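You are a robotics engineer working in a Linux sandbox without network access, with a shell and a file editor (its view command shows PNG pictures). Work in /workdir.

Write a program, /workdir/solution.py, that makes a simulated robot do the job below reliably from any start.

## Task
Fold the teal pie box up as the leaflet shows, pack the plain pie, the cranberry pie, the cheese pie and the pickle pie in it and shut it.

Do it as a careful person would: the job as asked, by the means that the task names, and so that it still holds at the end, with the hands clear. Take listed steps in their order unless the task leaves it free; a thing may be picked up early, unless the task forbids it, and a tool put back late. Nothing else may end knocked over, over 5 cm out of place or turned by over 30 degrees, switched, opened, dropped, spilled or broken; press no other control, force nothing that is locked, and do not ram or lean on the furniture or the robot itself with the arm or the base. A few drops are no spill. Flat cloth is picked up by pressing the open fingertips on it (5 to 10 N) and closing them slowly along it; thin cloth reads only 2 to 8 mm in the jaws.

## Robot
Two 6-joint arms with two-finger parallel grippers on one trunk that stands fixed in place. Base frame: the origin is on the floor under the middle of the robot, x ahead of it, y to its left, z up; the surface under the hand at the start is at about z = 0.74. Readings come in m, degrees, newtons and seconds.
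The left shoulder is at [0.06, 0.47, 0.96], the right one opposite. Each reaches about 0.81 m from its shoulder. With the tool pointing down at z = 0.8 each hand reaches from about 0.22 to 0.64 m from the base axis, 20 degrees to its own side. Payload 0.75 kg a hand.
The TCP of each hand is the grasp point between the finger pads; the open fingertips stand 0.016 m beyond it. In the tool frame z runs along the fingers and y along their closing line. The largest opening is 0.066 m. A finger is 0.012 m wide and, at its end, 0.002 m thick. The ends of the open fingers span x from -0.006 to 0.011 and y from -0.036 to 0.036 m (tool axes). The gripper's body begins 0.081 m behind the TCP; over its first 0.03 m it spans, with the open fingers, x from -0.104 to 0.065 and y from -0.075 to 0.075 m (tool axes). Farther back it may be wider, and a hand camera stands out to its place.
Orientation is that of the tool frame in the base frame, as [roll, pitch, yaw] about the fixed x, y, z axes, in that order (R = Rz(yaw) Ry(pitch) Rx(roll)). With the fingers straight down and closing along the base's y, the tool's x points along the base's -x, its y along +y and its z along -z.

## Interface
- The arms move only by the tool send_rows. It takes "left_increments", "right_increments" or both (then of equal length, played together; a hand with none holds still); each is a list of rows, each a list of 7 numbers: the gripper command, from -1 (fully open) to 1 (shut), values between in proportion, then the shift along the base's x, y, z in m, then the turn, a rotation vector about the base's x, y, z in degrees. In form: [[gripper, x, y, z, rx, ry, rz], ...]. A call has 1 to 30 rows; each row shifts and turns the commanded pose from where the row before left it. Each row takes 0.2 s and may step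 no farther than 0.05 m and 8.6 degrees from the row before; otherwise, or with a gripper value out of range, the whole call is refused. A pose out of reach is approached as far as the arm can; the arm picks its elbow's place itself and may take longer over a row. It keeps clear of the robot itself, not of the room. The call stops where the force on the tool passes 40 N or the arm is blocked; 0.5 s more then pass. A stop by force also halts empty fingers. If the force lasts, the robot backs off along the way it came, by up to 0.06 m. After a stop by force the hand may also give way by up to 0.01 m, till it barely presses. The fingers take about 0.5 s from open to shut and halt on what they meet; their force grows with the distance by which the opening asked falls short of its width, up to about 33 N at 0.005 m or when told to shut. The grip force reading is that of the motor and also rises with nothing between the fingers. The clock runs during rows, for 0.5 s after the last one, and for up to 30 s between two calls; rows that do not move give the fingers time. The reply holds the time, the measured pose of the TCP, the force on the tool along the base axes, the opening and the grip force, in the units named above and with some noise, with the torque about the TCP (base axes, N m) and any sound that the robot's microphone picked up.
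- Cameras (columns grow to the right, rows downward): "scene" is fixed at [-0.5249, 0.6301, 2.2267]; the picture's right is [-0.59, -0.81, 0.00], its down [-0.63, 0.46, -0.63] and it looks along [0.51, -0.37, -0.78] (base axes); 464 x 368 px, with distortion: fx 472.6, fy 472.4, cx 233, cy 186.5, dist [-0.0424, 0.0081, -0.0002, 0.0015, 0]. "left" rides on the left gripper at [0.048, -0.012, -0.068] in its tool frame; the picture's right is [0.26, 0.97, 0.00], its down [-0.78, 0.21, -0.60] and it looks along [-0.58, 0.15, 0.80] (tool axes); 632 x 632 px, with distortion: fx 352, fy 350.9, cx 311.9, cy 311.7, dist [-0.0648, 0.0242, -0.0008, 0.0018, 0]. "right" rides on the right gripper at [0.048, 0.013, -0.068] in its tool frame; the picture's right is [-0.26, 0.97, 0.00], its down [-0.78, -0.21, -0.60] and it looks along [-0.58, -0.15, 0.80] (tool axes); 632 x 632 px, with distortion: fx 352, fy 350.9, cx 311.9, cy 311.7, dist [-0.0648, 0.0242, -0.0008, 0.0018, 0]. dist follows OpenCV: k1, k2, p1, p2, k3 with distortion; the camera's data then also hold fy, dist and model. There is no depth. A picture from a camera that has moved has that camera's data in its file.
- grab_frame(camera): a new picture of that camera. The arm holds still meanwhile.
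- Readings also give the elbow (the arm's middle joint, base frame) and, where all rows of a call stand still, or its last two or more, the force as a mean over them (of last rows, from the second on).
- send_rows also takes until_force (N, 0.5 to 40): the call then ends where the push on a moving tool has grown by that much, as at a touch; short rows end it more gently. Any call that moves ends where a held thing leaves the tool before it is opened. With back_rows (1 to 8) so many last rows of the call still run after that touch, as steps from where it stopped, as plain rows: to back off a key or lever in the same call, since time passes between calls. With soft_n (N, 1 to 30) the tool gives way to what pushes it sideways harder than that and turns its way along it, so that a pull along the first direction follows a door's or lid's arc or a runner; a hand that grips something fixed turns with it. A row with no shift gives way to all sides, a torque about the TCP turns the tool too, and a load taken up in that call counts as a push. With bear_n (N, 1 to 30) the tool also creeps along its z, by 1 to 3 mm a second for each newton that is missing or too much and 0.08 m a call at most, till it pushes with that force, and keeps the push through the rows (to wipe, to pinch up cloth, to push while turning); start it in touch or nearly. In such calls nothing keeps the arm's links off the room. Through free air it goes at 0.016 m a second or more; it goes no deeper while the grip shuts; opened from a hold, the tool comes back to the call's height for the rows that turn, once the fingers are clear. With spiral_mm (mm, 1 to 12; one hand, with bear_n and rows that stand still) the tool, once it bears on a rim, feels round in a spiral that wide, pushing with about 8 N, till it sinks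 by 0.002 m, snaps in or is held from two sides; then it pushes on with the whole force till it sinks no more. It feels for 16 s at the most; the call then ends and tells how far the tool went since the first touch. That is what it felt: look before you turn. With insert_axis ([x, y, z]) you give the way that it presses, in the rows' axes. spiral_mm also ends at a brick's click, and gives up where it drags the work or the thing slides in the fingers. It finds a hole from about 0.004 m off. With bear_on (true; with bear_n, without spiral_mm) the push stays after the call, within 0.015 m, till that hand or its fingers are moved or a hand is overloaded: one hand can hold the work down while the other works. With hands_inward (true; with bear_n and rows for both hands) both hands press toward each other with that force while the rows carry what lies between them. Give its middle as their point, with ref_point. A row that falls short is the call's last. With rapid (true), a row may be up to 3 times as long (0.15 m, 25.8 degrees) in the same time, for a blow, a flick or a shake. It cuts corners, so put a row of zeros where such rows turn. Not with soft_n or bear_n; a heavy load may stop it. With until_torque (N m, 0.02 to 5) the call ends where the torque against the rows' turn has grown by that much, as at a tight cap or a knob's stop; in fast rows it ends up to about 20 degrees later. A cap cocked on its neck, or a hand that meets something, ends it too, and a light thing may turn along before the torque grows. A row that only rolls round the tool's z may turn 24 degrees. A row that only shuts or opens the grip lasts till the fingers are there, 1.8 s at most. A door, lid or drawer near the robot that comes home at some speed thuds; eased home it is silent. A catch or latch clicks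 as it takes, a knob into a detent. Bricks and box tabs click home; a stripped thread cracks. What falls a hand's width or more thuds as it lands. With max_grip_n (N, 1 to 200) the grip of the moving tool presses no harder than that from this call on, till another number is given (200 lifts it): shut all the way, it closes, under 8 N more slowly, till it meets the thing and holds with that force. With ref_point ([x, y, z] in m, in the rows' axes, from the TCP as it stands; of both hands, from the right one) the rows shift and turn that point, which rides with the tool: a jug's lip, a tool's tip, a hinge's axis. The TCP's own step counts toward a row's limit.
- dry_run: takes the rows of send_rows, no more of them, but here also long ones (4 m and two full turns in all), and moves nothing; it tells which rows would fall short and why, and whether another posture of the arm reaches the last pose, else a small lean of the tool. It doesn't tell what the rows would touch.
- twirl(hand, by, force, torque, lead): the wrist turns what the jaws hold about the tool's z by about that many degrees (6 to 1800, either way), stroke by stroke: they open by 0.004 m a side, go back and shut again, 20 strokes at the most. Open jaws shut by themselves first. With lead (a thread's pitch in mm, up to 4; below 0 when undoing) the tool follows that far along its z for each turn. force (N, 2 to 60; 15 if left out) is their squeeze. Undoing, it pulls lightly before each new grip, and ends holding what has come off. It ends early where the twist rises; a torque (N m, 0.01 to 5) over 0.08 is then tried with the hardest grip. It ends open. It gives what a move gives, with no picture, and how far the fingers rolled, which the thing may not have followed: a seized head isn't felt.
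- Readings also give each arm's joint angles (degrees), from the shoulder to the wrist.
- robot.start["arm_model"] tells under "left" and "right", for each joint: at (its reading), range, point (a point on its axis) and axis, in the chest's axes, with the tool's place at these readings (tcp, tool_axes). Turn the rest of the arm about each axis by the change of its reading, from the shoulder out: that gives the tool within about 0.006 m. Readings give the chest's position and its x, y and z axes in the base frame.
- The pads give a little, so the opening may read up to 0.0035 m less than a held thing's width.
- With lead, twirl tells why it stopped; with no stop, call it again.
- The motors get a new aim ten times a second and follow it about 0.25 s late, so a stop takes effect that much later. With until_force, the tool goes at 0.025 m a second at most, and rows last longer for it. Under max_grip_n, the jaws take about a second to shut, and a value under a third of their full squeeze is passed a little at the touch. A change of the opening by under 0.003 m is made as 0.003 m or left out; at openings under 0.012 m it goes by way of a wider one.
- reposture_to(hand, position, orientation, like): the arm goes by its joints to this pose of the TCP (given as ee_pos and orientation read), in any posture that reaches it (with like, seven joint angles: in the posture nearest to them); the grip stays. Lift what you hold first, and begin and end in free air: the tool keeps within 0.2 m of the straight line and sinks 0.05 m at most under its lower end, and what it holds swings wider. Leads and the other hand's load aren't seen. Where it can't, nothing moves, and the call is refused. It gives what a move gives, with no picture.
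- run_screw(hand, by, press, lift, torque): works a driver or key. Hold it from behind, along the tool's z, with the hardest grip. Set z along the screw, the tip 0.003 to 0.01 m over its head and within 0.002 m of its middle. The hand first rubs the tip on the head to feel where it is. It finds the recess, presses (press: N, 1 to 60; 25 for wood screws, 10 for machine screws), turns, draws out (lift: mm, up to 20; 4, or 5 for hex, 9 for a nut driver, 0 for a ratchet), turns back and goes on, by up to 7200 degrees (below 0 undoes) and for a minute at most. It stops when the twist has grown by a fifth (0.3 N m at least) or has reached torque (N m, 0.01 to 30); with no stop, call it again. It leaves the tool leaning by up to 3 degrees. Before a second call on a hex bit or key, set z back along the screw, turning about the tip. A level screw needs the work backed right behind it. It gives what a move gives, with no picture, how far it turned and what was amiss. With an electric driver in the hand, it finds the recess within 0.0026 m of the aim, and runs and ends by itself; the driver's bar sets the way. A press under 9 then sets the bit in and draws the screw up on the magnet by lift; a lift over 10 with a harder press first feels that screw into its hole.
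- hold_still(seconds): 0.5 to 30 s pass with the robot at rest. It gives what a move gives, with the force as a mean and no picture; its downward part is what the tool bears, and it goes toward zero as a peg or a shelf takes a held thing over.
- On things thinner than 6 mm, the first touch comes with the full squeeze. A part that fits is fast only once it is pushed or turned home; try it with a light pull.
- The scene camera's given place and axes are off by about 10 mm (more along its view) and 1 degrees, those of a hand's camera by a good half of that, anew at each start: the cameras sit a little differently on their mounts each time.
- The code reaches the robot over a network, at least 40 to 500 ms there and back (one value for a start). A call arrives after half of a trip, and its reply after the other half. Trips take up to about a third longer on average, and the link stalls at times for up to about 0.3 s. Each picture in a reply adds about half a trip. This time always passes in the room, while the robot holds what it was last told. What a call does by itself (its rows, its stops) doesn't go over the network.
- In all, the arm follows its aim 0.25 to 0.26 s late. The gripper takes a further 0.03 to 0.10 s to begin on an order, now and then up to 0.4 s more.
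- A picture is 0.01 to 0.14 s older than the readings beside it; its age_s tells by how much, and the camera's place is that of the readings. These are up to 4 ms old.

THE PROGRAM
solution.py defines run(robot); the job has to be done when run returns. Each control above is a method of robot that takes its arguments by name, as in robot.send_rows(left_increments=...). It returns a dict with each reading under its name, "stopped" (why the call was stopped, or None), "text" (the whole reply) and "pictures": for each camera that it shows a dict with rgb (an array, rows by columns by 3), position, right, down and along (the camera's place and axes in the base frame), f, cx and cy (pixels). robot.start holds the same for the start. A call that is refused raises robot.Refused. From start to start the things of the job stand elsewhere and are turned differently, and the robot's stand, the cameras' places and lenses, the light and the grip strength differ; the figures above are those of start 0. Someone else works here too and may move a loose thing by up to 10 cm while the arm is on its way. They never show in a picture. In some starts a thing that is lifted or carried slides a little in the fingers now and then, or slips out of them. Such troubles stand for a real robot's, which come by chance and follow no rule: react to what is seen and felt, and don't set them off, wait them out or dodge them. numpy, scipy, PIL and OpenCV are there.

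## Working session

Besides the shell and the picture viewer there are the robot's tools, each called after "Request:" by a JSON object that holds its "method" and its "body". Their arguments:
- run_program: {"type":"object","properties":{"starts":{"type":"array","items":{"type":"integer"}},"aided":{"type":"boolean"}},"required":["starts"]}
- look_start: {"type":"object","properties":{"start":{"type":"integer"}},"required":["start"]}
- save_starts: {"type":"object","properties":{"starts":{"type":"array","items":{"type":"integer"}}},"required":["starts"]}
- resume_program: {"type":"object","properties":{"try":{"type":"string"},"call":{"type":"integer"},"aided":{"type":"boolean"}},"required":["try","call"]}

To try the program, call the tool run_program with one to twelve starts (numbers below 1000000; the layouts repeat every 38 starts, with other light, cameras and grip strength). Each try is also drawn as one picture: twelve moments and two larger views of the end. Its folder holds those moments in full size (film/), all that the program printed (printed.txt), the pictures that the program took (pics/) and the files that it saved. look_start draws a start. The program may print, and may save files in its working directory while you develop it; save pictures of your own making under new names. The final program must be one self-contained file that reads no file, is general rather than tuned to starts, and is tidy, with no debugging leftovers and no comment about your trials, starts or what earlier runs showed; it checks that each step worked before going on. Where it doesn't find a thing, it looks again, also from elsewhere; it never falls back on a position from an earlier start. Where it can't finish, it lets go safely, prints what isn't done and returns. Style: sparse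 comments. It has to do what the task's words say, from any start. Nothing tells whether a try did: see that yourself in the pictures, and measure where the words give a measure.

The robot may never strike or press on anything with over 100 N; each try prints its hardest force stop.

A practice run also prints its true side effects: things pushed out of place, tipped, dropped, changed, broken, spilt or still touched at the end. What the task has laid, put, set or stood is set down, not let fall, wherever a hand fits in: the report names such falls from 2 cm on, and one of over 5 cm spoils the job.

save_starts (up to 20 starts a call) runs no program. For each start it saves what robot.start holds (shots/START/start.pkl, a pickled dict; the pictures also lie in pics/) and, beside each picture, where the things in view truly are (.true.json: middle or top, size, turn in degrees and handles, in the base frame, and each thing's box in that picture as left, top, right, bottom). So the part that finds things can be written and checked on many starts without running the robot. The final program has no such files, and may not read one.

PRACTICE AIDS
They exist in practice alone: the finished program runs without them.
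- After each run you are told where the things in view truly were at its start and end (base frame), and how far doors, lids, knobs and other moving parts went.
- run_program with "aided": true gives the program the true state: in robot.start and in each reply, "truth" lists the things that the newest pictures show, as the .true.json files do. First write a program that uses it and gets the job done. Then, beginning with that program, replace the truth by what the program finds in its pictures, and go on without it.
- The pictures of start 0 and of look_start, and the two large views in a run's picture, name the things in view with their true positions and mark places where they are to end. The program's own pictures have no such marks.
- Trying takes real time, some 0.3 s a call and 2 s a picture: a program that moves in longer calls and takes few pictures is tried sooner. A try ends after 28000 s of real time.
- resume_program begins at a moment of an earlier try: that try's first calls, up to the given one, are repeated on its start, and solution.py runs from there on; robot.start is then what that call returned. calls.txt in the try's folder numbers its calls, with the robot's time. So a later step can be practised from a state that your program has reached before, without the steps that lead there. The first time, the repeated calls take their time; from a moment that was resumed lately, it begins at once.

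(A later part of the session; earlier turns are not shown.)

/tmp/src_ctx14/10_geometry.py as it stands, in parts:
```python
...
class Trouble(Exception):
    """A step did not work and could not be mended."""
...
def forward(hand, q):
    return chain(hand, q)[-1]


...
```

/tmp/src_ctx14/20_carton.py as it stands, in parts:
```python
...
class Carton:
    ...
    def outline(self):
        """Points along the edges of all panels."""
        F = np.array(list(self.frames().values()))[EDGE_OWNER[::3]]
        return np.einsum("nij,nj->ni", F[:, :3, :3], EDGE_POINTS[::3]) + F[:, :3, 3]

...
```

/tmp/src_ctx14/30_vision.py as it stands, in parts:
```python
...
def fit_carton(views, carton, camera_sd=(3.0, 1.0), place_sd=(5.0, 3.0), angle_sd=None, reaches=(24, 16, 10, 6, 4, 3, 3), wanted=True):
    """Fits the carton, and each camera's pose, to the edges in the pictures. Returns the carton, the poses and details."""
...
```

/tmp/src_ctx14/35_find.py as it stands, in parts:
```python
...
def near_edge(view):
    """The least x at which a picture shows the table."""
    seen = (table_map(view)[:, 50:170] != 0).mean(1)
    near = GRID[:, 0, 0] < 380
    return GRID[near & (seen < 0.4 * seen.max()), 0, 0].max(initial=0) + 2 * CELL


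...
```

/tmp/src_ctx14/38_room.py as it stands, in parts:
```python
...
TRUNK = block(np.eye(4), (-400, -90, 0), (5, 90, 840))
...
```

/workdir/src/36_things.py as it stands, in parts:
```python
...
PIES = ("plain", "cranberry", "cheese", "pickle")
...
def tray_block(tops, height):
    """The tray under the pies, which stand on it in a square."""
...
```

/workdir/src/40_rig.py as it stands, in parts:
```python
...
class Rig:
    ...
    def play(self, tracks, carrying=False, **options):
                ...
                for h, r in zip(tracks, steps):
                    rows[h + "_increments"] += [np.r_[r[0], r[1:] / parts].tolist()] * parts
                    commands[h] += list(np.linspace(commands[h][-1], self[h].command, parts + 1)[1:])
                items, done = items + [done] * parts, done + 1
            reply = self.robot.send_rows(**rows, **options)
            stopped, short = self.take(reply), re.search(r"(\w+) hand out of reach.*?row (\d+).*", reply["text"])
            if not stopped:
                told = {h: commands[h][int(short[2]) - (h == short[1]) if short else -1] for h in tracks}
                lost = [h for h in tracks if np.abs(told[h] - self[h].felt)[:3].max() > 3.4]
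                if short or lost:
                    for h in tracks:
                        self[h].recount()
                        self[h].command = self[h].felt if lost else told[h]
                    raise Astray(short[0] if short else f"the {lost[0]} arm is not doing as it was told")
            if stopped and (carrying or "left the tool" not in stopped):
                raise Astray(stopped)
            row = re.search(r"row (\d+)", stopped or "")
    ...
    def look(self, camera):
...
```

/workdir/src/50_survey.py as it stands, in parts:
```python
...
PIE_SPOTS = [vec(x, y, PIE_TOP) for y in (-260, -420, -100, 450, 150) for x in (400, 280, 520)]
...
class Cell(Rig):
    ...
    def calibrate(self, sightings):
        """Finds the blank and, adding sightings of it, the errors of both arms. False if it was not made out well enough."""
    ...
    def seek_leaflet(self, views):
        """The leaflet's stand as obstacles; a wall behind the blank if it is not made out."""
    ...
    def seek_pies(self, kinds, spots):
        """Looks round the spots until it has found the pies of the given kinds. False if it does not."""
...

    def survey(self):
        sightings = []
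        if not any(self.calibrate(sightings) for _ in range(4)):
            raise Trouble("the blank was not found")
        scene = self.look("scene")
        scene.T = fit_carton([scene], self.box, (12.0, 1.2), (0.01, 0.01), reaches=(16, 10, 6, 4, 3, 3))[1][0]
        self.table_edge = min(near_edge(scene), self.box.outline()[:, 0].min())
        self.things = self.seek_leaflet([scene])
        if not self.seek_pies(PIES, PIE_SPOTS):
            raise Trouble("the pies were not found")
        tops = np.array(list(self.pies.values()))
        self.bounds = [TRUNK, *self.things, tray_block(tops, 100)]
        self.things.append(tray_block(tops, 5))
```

```bash
cd /workdir; cp -r src /tmp/src_ctx15; python3 - <<'E'
import re
p='src/40_rig.py'; s=open(p).read()
s=s.replace("lost = [h for h in tracks if np.abs(told[h] - self[h].felt)[:3].max() > 3.4]","lost = [h for h in tracks if np.linalg.norm((forward(h, told[h]) - forward(h, self[h].felt))[:3, 3]) > 42]")
open(p,'w').write(s)
p='src/50_survey.py'; s=open(p).read()
old=s[s.index("    def survey(self):"):]
new='''    def insist(self, search, what):
        for _ in range(4):
            with suppress(Astray):
                if found := search():
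                    return found
        raise Trouble(f"{what} could not be found")

    def survey(self):
        sightings = []
        self.insist(lambda: self.calibrate(sightings), "the blank")
        scene = self.look("scene")
        scene.T = fit_carton([scene], self.box, (12.0, 1.2), (0.01, 0.01), reaches=(16, 10, 6, 4, 3, 3))[1][0]
        self.table_edge = min(near_edge(scene), self.box.outline()[:, 0].min())
        self.things = self.insist(lambda: self.seek_leaflet([scene]), "the leaflet")
        self.insist(lambda: self.seek_pies(PIES, PIE_SPOTS), "the pies")
        tops = np.array(list(self.pies.values()))
        self.bounds = [TRUNK, *self.things, tray_block(tops, 100)]
        self.things.append(tray_block(tops, 5))
'''
s=s.replace(old,new)
open(p,'w').write(s)
E
head -30 src/10_geometry.py; cat src/38_room.py; cat dev/build.py
```

```text
"""Folds the teal pie box, packs the four pies and shuts the lid.

Lengths are in mm and angles in degrees unless a name says otherwise. Poses are 4x4 matrices.
The box frame has its origin on the table under the middle of the floor panel and y towards the lid.
"""
import copy
import re
from collections import namedtuple
from itertools import islice, product

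import cv2
import numpy as np
from scipy.ndimage import map_coordinates
from scipy.optimize import linear_sum_assignment
from scipy.spatial.transform import Rotation

TABLE = 740.0
HANDS = ("left", "right")
X, Y, Z = np.eye(3)


class Trouble(Exception):
    """A step did not work and could not be mended."""


class Astray(Trouble):
    """A move was cut short, or things are not as expected: the step has to be begun anew."""


def vec(*a):
# ---------------------------------------------------------------- keeping clear

def chains(hand, Q):
    """The frames of the joints and of the TCP for many sets of joint angles at once."""
    Q = np.atleast_2d(Q)
    T, frames = np.tile(pose(SHOULDER[hand]), (len(Q), 1, 1)), []
    for j, (link, axis) in enumerate(zip(LINKS, JOINT_AXES)):
        a, b = (0, 1) if axis[2] else (2, 0)
        step = np.tile(pose(link), (len(Q), 1, 1))
        step[:, a, a] = step[:, b, b] = cos(Q[:, j])
        step[:, b, a], step[:, a, b] = sin(Q[:, j]), -sin(Q[:, j])
        T = T @ step
        frames.append(T)
    return np.stack(frames + [T @ pose(Z * FLANGE_TO_TCP)], 1)


def inverses(hand, T):
    """Joint angles for many TCP poses at once."""
    w = T[..., :3, 3] - WRIST_TO_TCP * T[..., :3, 2] - SHOULDER[hand]
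    bend = np.degrees(np.arccos(np.clip(((w * w).sum(-1) - UPPER_ARM ** 2 - FOREARM ** 2) / (2 * UPPER_ARM * FOREARM), -1, 1)))
    q1, q3 = atan(w[..., 1], w[..., 0]), bend + atan(59.55, 300)
    q2 = atan(np.hypot(w[..., 0], w[..., 1]), w[..., 2]) - atan(FOREARM * sin(bend), UPPER_ARM + FOREARM * cos(bend)) - atan(59.55, 300)
    forearm = Rotation.from_euler("ZY", np.stack([q1, q2 + q3], -1).reshape(-1, 2), degrees=True).as_matrix()
    W = forearm.reshape(*q1.shape, 3, 3).swapaxes(-1, -2) @ T[..., :3, :3]
    return np.stack([q1, q2, q3, atan(W[..., 1, 2], W[..., 0, 2]), atan(np.hypot(W[..., 0, 2], W[..., 1, 2]), W[..., 2, 2]),
                     atan(W[..., 2, 1], -W[..., 2, 0])], -1)


def poses(p, R):
    T = np.zeros((*np.broadcast_shapes(p.shape[:-1], R.shape[:-2]), 4, 4))
    T[..., :3, :3], T[..., :3, 3], T[..., 3, 3] = R, p, 1
    return T


def ease(Q):
    """Degrees left before a joint limit, the stretched elbow or the straight wrist."""
    return np.minimum(Q - vec(-175, -104, 24, -150, 15, -170), vec(175, 70, 178, 150, 126, 170) - Q).min(-1)


def finger_hull(depths):
    return np.array([(x, y, TIP_Z - d) for d in depths for x in (-1.7 - 0.362 * d, 7.9 + 0.206 * d)
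                     for y in (0, TIP_THICK + 0.425 * min(d, 63))])


HULL, FINE_HULL = finger_hull((0, 5, 11, 17, 24, 32, 41, 51, 63, 78)), finger_hull(np.arange(0, 60, 0.7))


def finger_points(opening, fingers=(-1, 1), hull=HULL):
    """Points on the fingers' edges, in the tool frame."""
    return np.vstack([(hull + Y * opening / 2) * [1, s, 1] for s in fingers])


# frame, centre and radius of the balls that stand for the arm
BALLS = [(1, (0, 0, z), 42) for z in (0, 75, 150, 225, 300)] + [(2, (0, 0, z), 38) for z in (0, 55, 110, 165, 220, 260, 300)] + [
    (6, (0, 0, -165), 36), (6, (0, 0, -128), 38), (6, (-80, 0, -108), 26), (6, (-48, 0, -122), 24), (6, (44, 0, -98), 23),
    (6, (48, 0, -74), 12), (6, (-100, 0, -120), 17)] + [(6, (0, y, -101), 21) for y in (-57, -29, 0, 29, 57)] + [
    (6, (x, y, -86), 5) for x in (-14, 14) for y in (-73, 73)] + [
    (6, (x, y, -88), 5) for x in (-99, -65, 62) for y in (-18, 18)]
BALL_FRAME, BALL_CENTRE, BALL_RADIUS = (np.array(c) for c in zip(*BALLS))
ON_HAND, BULKY = BALL_FRAME == 6, np.flatnonzero(BALL_RADIUS > 20)[9:]
COARSE = np.r_[3:len(BALLS), len(BALLS) + np.flatnonzero(np.tile(np.isin(TIP_Z - HULL[:, 2], (0, 24, 51, 78)), 2))]


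def body(hand, Q, opening):
    """Centres and radii of the balls and finger points for each set of true joint angles."""
    tips = finger_points(opening)
    F = chains(hand, Q)[:, np.r_[BALL_FRAME, [6] * len(tips)]]
    return np.einsum("nkij,kj->nki", F[..., :3, :3], np.vstack([BALL_CENTRE, tips])) + F[..., :3, 3], \
        np.r_[BALL_RADIUS, np.zeros(len(tips))]


def block(T, low, high):
    """An obstacle: a box between two corners in the frame T."""
    low, high = vec(*low), vec(*high)
    return inv(T @ pose((low + high) / 2)), (high - low) / 2


def panel_blocks(carton, skip=()):
    return [block(T, (*outline.min(0), -CARD / 2), (*outline.max(0), CARD / 2))
            for (name, T), outline in zip(carton.frames().items(), OUTLINES) if name not in skip and name[:3] != "tab"] + \
        [pie_block(carton.at(*top)) for top in carton.cargo]


def pie_block(top):
    """An upright cylinder."""
    return pose(Z * PIE_HEIGHT / 2 - top), vec(PIE_RADIUS, PIE_HEIGHT / 2)


def gap_to_blocks(P, radius, blocks):
    gap = np.full(P.shape[:-1], np.inf)
    for T, half in blocks:
        p = np.abs(apply(T, P))
        d = (p if len(half) == 3 else np.stack([np.hypot(p[..., 0], p[..., 1]), p[..., 2]], -1)) - half
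        gap = np.minimum(gap, np.linalg.norm(np.maximum(d, 0), axis=-1) + np.minimum(d.max(-1), 0))
    return gap - radius


def gap_between(P, radius, others, other_radius):
    d2 = (P * P).sum(-1)[..., None] + (others * others).sum(-1) - 2 * P @ others.T
    return (np.sqrt(np.maximum(d2, 0)) - other_radius).min(-1) - radius


PLATFORM = block(np.eye(4), (-400, -700, 0), (177, 700, 840))
TRUNK = block(np.eye(4), (-400, -90, 0), (5, 90, 840))


def headroom(carton):
    """How far what stands up of a carton is from the platform, under which only the flat blank fits."""
    P = carton.outline()
    return P[P[:, 2] > TABLE + 34, 0].min(initial=np.inf) - 172


def gap_to_self(hand, Q, opening):
    """For each set of joint commands, the gap to the platform and the arm's own base, into which the robot will not go."""
    P, radius = body(hand, Q, opening)
    base = np.linalg.norm(P[:, 12:] - SHOULDER[hand], axis=-1) - radius[12:] - 105
    return np.minimum(gap_to_blocks(P[:, 2:], radius[2:], [PLATFORM]).min(1), base.min(1))
"""build.py [EXP [RUN:CKPT]]"""
import sys, glob, base64, pickle
parts=[open(f).read() for f in sorted(glob.glob('/workdir/src/*.py'))]
if len(sys.argv)>1:
    res=''
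    if len(sys.argv)>2:
        r,name=sys.argv[2].split(':'); f=glob.glob(f'/workdir/runs/{r if "_" in r else "%03d_*"%int(r)}')[0]
        if name.isdigit():
            L=open(f+'/log.pkl','rb')
            while (e:=pickle.load(L))['n']!=int(name): pass
            b=e['note']['state']
        else: b=open(f+f'/ck_{name}.pkl','rb').read()
        res=base64.b64encode(b).decode()
        print('resume',f,'call',pickle.loads(b)['n'])
    parts.append(f'RESUME="{res}"\n'+open('/workdir/dev/devlog.py').read()); parts.append(open('/workdir/dev/exp/util.py').read()); parts.append(open(f'/workdir/dev/exp/{sys.argv[1]}.py').read())
open('/workdir/solution.py','w').write('\n\n'.join(p.rstrip('\n')+'\n' for p in parts))
compile(open('/workdir/solution.py').read(),'solution.py','exec')
```

```bash
cd /workdir; cat src/70_fold.py src/75_lid.py
```

```text
# ---------------------------------------------------------------- folding

HOOK_OPENING, WRING_FORCE = 44.0, 14.0
LOCKED = {"front": 89.5, "ridge": 80.0, "inner": 99.0} | {name + n: 90.0 for name in ("side", "fear") for n in SIGN.values()}
CREASE_LENGTH = {name: 40.0 if "ear" in name else 160.0 if name[:4] in ("wing", "flap") else 176.0 for name in CREASES}

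# A free edge by which a crease is folded: its panel, the way to the crease, places along it with the spots for the
# holding hand, how far the creases in between give under the load, and the opening of the working hand.
Edge = namedtuple("Edge", "crease panel inward places flex opening", defaults=[HOOK_OPENING])


def rest_after(peak):
    return max(0.6 * (peak - 15), 0.7 * peak - 18, 0)


def side_edge(s):
    return Edge("side" + SIGN[s], "side" + SIGN[s], -s * X, [
        (vec(s * 131.85, y), [(abs(dx - 25) / 60 + (abs(v - y) / 60) ** 2, vec(-s * dx, v))
                              for dx in (10, 40) for v in range(-75, 76, 25) if abs(v - y) <= 80]) for y in (-60, 0, 60)], {})


def floor_spots(*ys):
    return [(abs(x) / 80 + k / 10, vec(x, y)) for k, y in enumerate(ys) for x in (-25, 0, 25)]


def front_edge(x=0.0, spots=floor_spots(30, 0, 55)):
    return Edge("front", "inner", Y, [(vec(x, -185.3), spots)], {"ridge": 7, "inner": 7})


def lid_edge(crease, flex):
    return Edge(crease, "flap", -Y, [(vec(x, 346.2), floor_spots(0, -25, 25, -45)) for x in (0, -30, 30)], flex)


def loaded(box, edge, angle, load=1.0):
    """The carton with an edge's crease at an angle and the creases in between bent by a share of the full load."""
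    return box.bent({edge.crease: angle} | {c: box.angles[c] + k * min(load, 1) for c, k in edge.flex.items()})


def pad_cost(box, inward, finger, lean_wanted):
    """How well each tool orientation turns a finger's pad to an edge, leaning back from it like a spatula."""
    pad = -finger * ORIENTATIONS[:, :, 1]
    lean = np.degrees(np.arcsin(pad[:, 2]))
    askew = np.degrees(np.arccos(np.clip(unit(pad[:, :2]) @ box.way(*inward)[:2], -1, 1)))
    roll = np.degrees(np.arcsin(np.abs(ORIENTATIONS[:, 2, 0])))
    cost = ((lean - lean_wanted) / 16) ** 2 + (askew / 22) ** 2 + (roll / 45) ** 2
    return np.where((lean > 7) & (lean < lean_wanted + 14) & (askew < 26), cost, np.inf)


def nip_cost(box, inward, finger):
    """The lowest corner of the fingertip has to meet the edge first: a higher one slips over it."""
    corner = -np.sign(ORIENTATIONS[:, 2:, 0]) * ORIENTATIONS[:, :, 0] * TIP_WIDTH
    ahead = corner @ box.way(*inward)
    return np.where((ahead > 0.9) & (corner[:, 2] < -0.9), pad_cost(box, inward, finger, 14) + ((ahead - 1.8) / 4) ** 2, np.inf)


def hook_cost(box, inward, finger):
    return pad_cost(box, inward, finger, 25)


def crease_force(box, crease, p, bend=60.0):
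    """The force at p that holds a crease bent so far beyond its rest."""
    F = box.frames()[crease]
    way = np.cross(F[:3, :3] @ PANELS[crease][2], p - apply(F, vec(*PANELS[crease][1], 0)))
    return way / (way @ way) * CREASE_LENGTH[crease] * np.clip(bend / 36, 0, 1.15)


def nip_stops(box, edge, place, R, finger, top, preload):
    """A fingertip presses on the cut edge of a flat panel and takes it up by friction."""
    inward, start = box.way(*edge.inward), box.angles[edge.crease]
    p = box.point(edge.panel, *place, -CARD / 2)
    gap = max(p[2] - TABLE, 0)
    under, down = min(gap, 7) * (0.25 * inward - Z), -Z * (gap < 7)

    def stop(p, push=NO_FORCE, shape=box, way=Z):
        return Stop(standing(R, edge.opening, finger, p + under), edge.opening, push, shape, way)

    stops = [stop(p - inward * 11 + Z * 36), stop(p - inward * 7), stop(p - inward * 7, 3 * down), stop(p, inward + 2 * down),
             stop(p, inward * preload + 2 * down)]
    for angle in np.linspace(start, top, 8)[1:]:
        shape = loaded(box, edge, angle, (angle - start) / 20)
        p = shape.point(edge.panel, *place, -CARD / 2)
        lift = crease_force(shape, edge.crease, p, 2.4 * (angle - start))
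        chord = unit(np.cross(box.way(*PANELS[edge.crease][2]), lift))
        stops.append(stop(p, chord * preload + lift, shape, unit(lift)))
    after = box.bent({c: max(rest_after(shape.angles[c]), box.angles[c]) for c in (edge.crease, *edge.flex)})
    return stops + [stop(p, NO_FORCE, shape), stop(p - inward * 20 + Z * 12, NO_FORCE, after)]


def hooked(box, edge, place, R, finger, gap=0.0, depth=13.0):
    """The tool's pose with a finger reaching round a panel's free edge to its outer face."""
    F = box.frames()[edge.panel][:3, :3]
    pad = -finger * R[:, 1]
    share = pad @ F[:, 2] if pad @ F @ edge.inward > 0 else 1.0
    for d in np.arange(depth, -1, -0.7):
        T = touching(box, edge.panel, *(place + edge.inward[:2] * d * share), R, edge.opening, finger)
        if apply(T, finger_points(edge.opening))[:, 2].min() > TABLE - 0.3:
            break
    return shifted(T, -box.way(*edge.inward) * gap)


def hook_stops(box, edge, place, R, finger, peak, depth=13.0):
    """A finger gets behind a panel that stands ajar and folds it to the peak angle. The last four stops let it go."""
    start, pad = box.angles[edge.crease], -finger * R[:, 1]
    up = unit(np.cross(pad, box.way(*PANELS[edge.crease][2])))
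    up *= np.sign(up[2])
    first, gap = hooked(box, edge, place, R, finger, 7, depth), box.point(edge.panel, *place)[2] - TABLE - 2.5
    down = -3 * Z * (gap < depth)
    stops = [Stop(shifted(first, up * (depth + 20)), edge.opening, NO_FORCE, box), Stop(first, edge.opening, down, box)]
    for angle in np.r_[start, start + 5, np.linspace(start + 12, peak, int((peak - start) / 14) + 1)]:
        shape = loaded(box, edge, angle, (angle - start) / 12)
        F = shape.frames()[edge.panel][:3, :3]
        along = F @ edge.inward
        T = hooked(shape, edge, place, R, finger, depth=np.interp(-pad @ along, [-0.55, 0], [min(gap, depth), depth]))
        force = crease_force(shape, edge.crease, apply(T, fingertip(edge.opening, finger)), (angle - start + 3) * (1 + (start < 25)))
        force += unit(force) * np.clip(0.5 * (angle - 132), 0, 7) * edge.crease.startswith("side")
        slope = np.clip(1.2 * (pad @ along) / max(pad @ unit(force), 0.05), 0, 2.0)
        push = force + along * (np.linalg.norm(force) + 0.5) * slope + down * (angle == start)
        stops.append(Stop(T, edge.opening, push, shape, unit(force)))
    rest = rest_after(peak)
    for angle, load in (((2 * peak + rest) / 3, 0.5), ((peak + 2 * rest) / 3, 0.2), (rest, 0)):
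        shape = loaded(box, edge, angle, load)
        T = hooked(shape, edge, place, R, finger, 6 * (angle == rest), depth)
        stops.append(Stop(T, edge.opening, load * crease_force(shape, edge.crease, apply(T, fingertip(edge.opening, finger))), shape))
    return stops + [Stop(shifted(stops[-1].T, up * (depth + 25)), edge.opening, NO_FORCE, shape)]


def prop_stops(box, edge, *how):
    """A finger gets under the front edge of the carton while it is tipped up, and breaks the front crease once it is down."""
    return hook_stops(box.bent({"front": 13}), edge, *how, peak=44, depth=18)


def ear_spot(ear, reach=40.0, height=15.0):
    return (1 if ear[-1] == "+" else -1) * (86.5 + height), (1 if ear[0] == "b" else -1) * (88.3 + reach)


def ear_cost(box, ear, finger):
    """The fingertip has to meet an ear first: a push high up tips the side in and jams the ear on the floor."""
    ribs = np.array([(x, finger * y, -1) for x in (0.206, -0.362) for y in (0, 0.425)])
    normals = np.array([box.bent({ear: a}).frames()[ear][:3, 2] for a in (0, 35)])
    overhang = np.einsum("nij,rj,ki->nrk", ORIENTATIONS, ribs, normals).max((1, 2))
    facing = -finger * ORIENTATIONS[:, :, 1] @ normals[0]
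    tilt = np.degrees(np.arccos(-ORIENTATIONS[:, 2, 2]))
    return np.where((overhang < 0.06) & (facing > 0.6) & (tilt < 43), (tilt / 40) ** 2 + 4 * np.maximum(overhang + 0.05, 0), np.inf)


def ear_stops(box, ear, R, finger, peak):
    """A finger sweeps an ear round its upright crease."""
    start, rest = box.angles[ear], rest_after(peak)
    up = unit(Z - R[:, 2])

    def stop(angle, load, gap=0.0, lift=0.0):
        shape = box.bent({ear: angle})
        push = load * crease_force(shape, ear, shape.point(ear, *ear_spot(ear)))
        return Stop(shifted(touching(shape, ear, *ear_spot(ear), R, HOOK_OPENING, finger, gap), up * lift), HOOK_OPENING, push, shape)

    return [stop(start, 0, 12, 50), stop(start, 0, 12)] + [stop(a, a > start) for a in np.linspace(start, peak, 9)] + \
        [stop((2 * peak + rest) / 3, 0.5), stop((peak + 2 * rest) / 3, 0), stop(rest, 0, 7), stop(rest, 0, 7, 50)]


def roll_stops(box, u, roll, finger, lean):
    """One finger rolls the inner wall over the front wall; the other backs the front wall up, and the two squeeze low down."""
    start, rolled = min(box.angles["front"], 80), box.angles["ridge"] + box.angles["inner"]
    astride = rolled > 65

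    def stop(front, total, load=1.0, gap=0.0, lift=0.0):
        ridge = np.interp(total, [0, rolled, max(rolled + 40, 115), 180], [0, box.angles["ridge"], 70, 90])
        shape = box.bent({"front": front, "ridge": ridge, "inner": total - ridge})
        tilt = np.interp(total, [100, 165], [lean, 0])
        R = box.T[:3, :3] @ rot(X * (tilt + (90 - front) * astride)) @ rot(Y * roll) @ aim(-Z, -finger * X)
        T = touching(shape, "inner", u, -143.5 - np.interp(total, [110, 147], [20, 32]), R, 0, finger, gap)
        height = apply(inv(shape.frames()["front"]) @ T, fingertip(0))[2]
        opening = np.clip((height + CARD / 2 + 1) / cos(tilt) + gap, 42 * (total < 90 and not astride), 62)
        T = shifted(T, lift * (-R[:, 2] if astride else Z)) @ pose(-Y * finger * opening / 2)
        force = load * crease_force(shape, "front" if front < 90 else "ridge", apply(T, fingertip(opening, finger)))
        return Stop(T, opening, force * [0, 0, 1] if total > 100 and front == 90 else force, shape)

    def squeeze(y, z, opening, wring=0):
        R = box.T[:3, :3] @ rot(-X * wring) @ rot(Y * roll) @ aim(-Z, -finger * X)
        return Stop(pose(box.at(u, y, z) - R @ fingertip(0), R), opening, NO_FORCE, box.bent(LOCKED))

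    last = [squeeze(*s) for s in ((-81, 12, 25), (-84, 10, 18), (-88, 11, 0), (-88, 11, 0, 12), (-88, 11, 24), (-88, 65, 24))]
    if rolled > 150 and start == 80:
        return [squeeze(-81, 65, 36), squeeze(-81, 20, 34)] + last
    rolled = min(rolled, 130)
    return [stop(start, rolled, 0, 8, 42), stop(start, rolled, 0, 8)] + \
        [stop(a, rolled + 13 * (a - start) / (90 - start), (a - start) / (90 - start)) for a in np.linspace(start, 89.9, 4)] + \
        [stop(90, total) for total in np.linspace(min(rolled + 28, 144), 147, 10 - int(rolled / 18))] + last


class Folder(Planner):
    wrung = 0

    def plan_edge(self, edge, stops, angles, cost, hands=HANDS, **how):
        """The best plan, over places, hands and fingers, for a stroke on a free edge."""
        groups, turn = [], self.box.T[:3, :3].T
        for (place, spots), hand in product(edge.places, hands):
            points = [loaded(self.box, edge, a, a != angles[0]).point(edge.panel, *place) for a in angles]
            options = [(k, finger, lambda box, R=turn @ R, finger=finger, place=place: stops(box, edge, place, box.T[:3, :3] @ R, finger, **how))
                       for finger in (1, -1) for k, R in self.reachable(hand, points, cost(self.box, edge.inward, finger), edge.opening, finger)]
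            groups.append((hand, options, [edge.panel, edge.crease], spots))
        return self.best_of(groups)

    def plan_nip(self, edge, top, preload):
        return self.plan_edge(edge, nip_stops, (0, top), nip_cost, top=top, preload=preload)

    def plan_hook(self, edge, peak):
        start = self.box.angles[edge.crease]
        plans = (self.plan_edge(edge._replace(opening=opening), hook_stops, (start, (start + peak) / 2, peak), hook_cost, peak=peak)
                 for opening in (HOOK_OPENING, 62.0))
        return next(filter(None, plans), None)

    def plan_prop(self):
        """The best plan for getting under the flat front wall, with the other hand's plan for tipping the carton as its hold."""
        plans = []
        for s, hand in product(self.upright_sides(), HANDS):
            tip = self.choose(hand, side_grasps(tip_stops, s, (0, -25, 25)), ["side" + SIGN[s]], tries=6)
            plan = tip and self.plan_edge(front_edge(s * 48, None), prop_stops, (13, 44), lambda *how: pad_cost(*how, 36), [self.other(hand)])
            if plan and self.apart(plan, tip):
                plans.append(plan._replace(cost=plan.cost + tip.cost, hold=tip))
        return min(plans, key=lambda plan: plan.cost, default=None)

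    def plan_ear(self, ear, peak):
        turn, end = self.box.T[:3, :3].T, np.sign(ear_spot(ear)[1])
        points = [self.box.bent({ear: a}).point(ear, *ear_spot(ear)) for a in (0, 70, peak)]
        spots = floor_spots(-end * 20, -end * 50) + (floor_spots(90) if end < 0 else [])
        return self.best_of([(hand, [(k, finger, lambda box, R=turn @ R, finger=finger: ear_stops(box, ear, box.T[:3, :3] @ R, finger, peak))
                                     for finger in (1, -1) for k, R in self.reachable(
                                         hand, points, ear_cost(self.box, ear, finger), HOOK_OPENING, finger)], [ear], spots)
                             for hand in HANDS])

    def plan_roll(self):
        options = [((roll / 30) ** 2 + abs(u) / 30 + abs(lean - 22) / 20, finger, lambda box, how=(u, roll, finger, lean): roll_stops(box, *how))
                   for u in (0, -20, 20) for roll in range(-40, 41, 10) for finger in (1, -1) for lean in (22, 12)]
        return self.best_of([(hand, options, ["front", "ridge", "inner"], floor_spots(50, 25, 75)) for hand in HANDS])

    def nip(self, plan):
        stops = self.begin(plan)
        for part in (stops[1:3], stops[3:4], stops[4:5]):
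            self.stroke(plan.hand, part, step=3.5)
        if self.drive(plan.hand, stops[5:-2], step=3, follow=True):
            self.stroke(plan.hand, stops[-2:])
            self.box = stops[-1].box
        return plan.hand

    def hook(self, plan, seconds):
        stops = self.begin(plan)
        self.stroke(plan.hand, stops[1:2])
        if self.drive(plan.hand, stops[2:-4] + stops[-5:-4]):
            self.pause(seconds)
            self.stroke(plan.hand, stops[-4:], step=7)
            self.box = stops[-1].box
        return plan.hand

    def prop(self, plan):
        hand, mate = plan.hand, plan.hold.hand
        stops, tips = self.begin(plan._replace(hold=None)), self.begin(plan.hold)
        self.stroke(mate, tips[1:2] + tips[2:3] * 5 + tips[3:4], step=4)
        self.stroke(hand, stops[1:3], step=4)
        self.stroke(mate, tips[4:6], step=4)
        if self.drive(hand, stops[3:-4]):
            self.stroke(hand, stops[-4:], step=7)
            self.box = stops[-1].box
        self.stroke(mate, tips[6:7] + tips[7:8] * 3 + tips[8:])
        return hand

    def sweep(self, plan, seconds):
        stops = self.begin(plan)
        self.stroke(plan.hand, stops[:-4])
        self.pause(seconds)
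        self.stroke(plan.hand, stops[-4:], step=7)
        self.box = stops[-1].box
        return plan.hand

    def latch(self, hand, upright, wrung):
        """Squeezes the double wall thin, then wrings it, which drives the tabs down into their slots."""
        arm = self[hand]
        for cycle in range(3):
            start = upright._replace(T=blend(upright.T, wrung.T, -0.35 * (cycle > 0)))
            for squeeze in range(4):
                if squeeze == 0 or arm.opening > 9.5:
                    again = [start._replace(opening=arm.opening + 4)] * 3 * (cycle + squeeze > 0)
                    self.stroke(hand, again + [start] * 8, max_grip_n=FULL_FORCE)
            if self.heard.count("click") < 2:
                self.stroke(hand, [start] * 6 + [start._replace(T=blend(start.T, wrung.T, t)) for t in np.linspace(0, 1, 16)] + [wrung] * 4,
                            max_grip_n=WRING_FORCE)
            if self.heard.count("click") >= 2:
                break
        self.wrung += 1

    def roll(self, plan):
        """Rolls the inner wall in and squeezes it till its tabs click home."""
        stops, arm = self.begin(plan), self[plan.hand]
        if self.box.angles["front"] < 80:
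            self.heard, self.wrung = "", 0
        self.stroke(plan.hand, stops[:2])
        for stop in stops[2:-4]:
            self.stroke(plan.hand, [stop], step=3)
            if arm.lag[2] < (-10 if stop.push.any() else -13) or np.linalg.norm(arm.force) > 29:
                self.stroke(plan.hand, [Stop(shifted(arm.T, self.box.way(0, -y, z)), 46, NO_FORCE, None)
                                        for y, z in ((0, 0), (10, 25), (30, 55))])
                return plan.hand
        self.latch(plan.hand, *stops[-4:-2])
        self.stroke(plan.hand, stops[-2:-1] * 4 + stops[-1:], max_grip_n=FULL_FORCE)
        self.box, self.fixed = stops[-1].box, {"ridge", "inner"} if "click" in self.heard or self.wrung > 2 else set()
        return plan.hand
# ---------------------------------------------------------------- the lid

# For each panel that hangs on the lid: the way out from its crease, and points on the crease with the side to reach them from.
HEMS = {"wing" + SIGN[s]: (s * X, [(vec(s * 82.1, y, 0), s) for y in (279, 270)]) for s in SIGN} | {
    "flap": (Y, [(vec(x, 309.6, 0), side) for x in (0, -35, 35) for side in (1, -1)])}
HEM_WIDTH = 36.6


def raise_stops(box, u, lean, flip, bend, pull):
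    """The fingers take the lid by its flap and pull on it as they swing it up, which brings the back wall along."""
    grasp = grasp_at(vec(u, 322, 0), rot(Z * lean) @ -Y, flip)

    def stop(back, lid, opening=0, force=0.0):
        shape = box.bent({"back": back, "lid": lid, "flap": np.interp(back + lid, [80, 118], [0, -bend])})
        return Stop(shape.frames()["flap"] @ grasp, opening, shape.frames()["lid"][:3, :3] @ vec(0, force, 0.12 * force), shape)

    back, lid = box.angles["back"], box.angles["lid"]
    lifted = stop(back, max(lid, 36 - back), 44)
    first = lifted._replace(T=shifted(lifted.T, box.point("flap", u, 322) - lifted.box.point("flap", u, 322)), box=box)
    last = stop(46, lid + 6, 26)
    return [backed(first, 45), first, lifted, lifted._replace(opening=0)] + \
        [stop(b, 28, force=pull) for b in np.linspace(back + 8, 90, 8)] + \
        [stop(76, 22, force=pull / 2), stop(62, 18), stop(46, lid + 6), last, backed(last, 45)]


def bend_stops(box, panel, point, lean, flip, lower, peak):
    """The fingers take a wing or the flap by its faces and turn it in, laying the lid back by a share meanwhile."""
    out = HEMS[panel][0]
    grasp = grasp_at(point + out * 19, rot(Z * lean) @ -out, flip)
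    start, rest = box.angles[panel], rest_after(peak)

    def stop(angle, opening=0):
        keep = 1 - lower * np.clip((angle - start) / (peak - start), 0, 1)
        shape = box.bent({panel: angle, "back": box.angles["back"] * keep, "lid": box.angles["lid"] * keep})
        return Stop(shape.frames()[panel] @ grasp, opening, NO_FORCE, shape)

    return [backed(stop(start, 36), 42), stop(start, 36)] + [stop(a) for a in np.linspace(start, peak, 9)] + \
        [stop(a) for a in np.linspace(peak, rest, 4)[1:]] + [stop(rest, 22), backed(stop(rest, 22), 42)]


def clamp_stops(box, panel, point, lean, flip, most, peak, reach=29.0):
    """One finger on the back of the lid and one on a standing wing or flap squeeze the corner between them flat."""
    out, F = HEMS[panel][0], box.frames()["lid"]
    start = box.angles[panel]

    def stop(angle, force=0.0, above=0.0, behind=0.0):
        tip = min(90 - angle / 2, most)
        turn = rot(np.cross(Z, out) * tip)
        R = turn @ grasp_at(point, rot(Z * lean) @ -out, flip)[:3, :3]
        p = point + out * (reach * cos(angle) + CARD / 2 * sin(angle)) + Z * (reach * sin(angle) - CARD / 2 * cos(angle))
        width = (p[2] + CARD / 2) / cos(tip) + behind + np.interp(angle, [95, 125], [3, -1.5])
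        p = p + np.sign(R[:, 0] @ turn @ out) * R[:, 0] * TIP_WIDTH / 2 + turn @ Z * (above - width) / 2
        return Stop(F @ pose(p, R) @ pose(-fingertip(0)), min(width + above, MAX_OPEN), F[:3, :3] @ -out * force, box.bent({panel: angle}))

    first, last = stop(start, 0, 11, 5), stop(peak, 0, 38, 6)._replace(box=box.bent({panel: rest_after(peak)}))
    return [backed(first, 55), first] + \
        [stop(a, np.interp(a, [start, start + 15, 115, 135], [0, 3, 3, 0])) for a in np.linspace(start, peak, 12)] + [last, backed(last, 60)]


class LidFolder(Folder):
    def plan_raise(self, pull):
        options = [(abs(u) / 40 + (lean / 45) ** 2 + bend / 40, 0, lambda box, how=(u, lean, flip, bend): raise_stops(box, *how, pull))
                   for u in (0, -25, 25) for lean in range(-45, 46, 15) for flip in (-1, 1) for bend in (0, 15, 30)]
        return self.best_of([(hand, options, ["flap"], floor_spots(10, -10, -30), 30) for hand in HANDS])

    def plan_bend(self, panel, peak):
        lowers = (0, 0.4, 0.8) if panel == "flap" else (0,)
        options = [((lean / 130) ** 2 + lower + i / 10, 0, lambda box, how=(point, side * lean, flip, lower): bend_stops(box, panel, *how, peak))
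                   for i, (point, side) in enumerate(HEMS[panel][1]) for lean in range(0, 76, 5) for flip in (-1, 1) for lower in lowers]
        return self.best_of([(hand, options, [panel], floor_spots(10, -10, -30), 30) for hand in HANDS])

    def plan_clamp(self, panel, peak):
        options = [((lean / 130) ** 2 + i / 10 + (50 - most) / 30, 0, lambda box, how=(point, side * lean, flip, most): clamp_stops(box, panel, *how, peak))
                   for i, (point, side) in enumerate(HEMS[panel][1]) for lean in range(0, 71, 10) for flip in (-1, 1) for most in (50, 40, 30)]
        return self.best_of([(hand, options, [panel, "lid"] + ["flap"], floor_spots(10, -10, -30), 30) for hand in HANDS])
```

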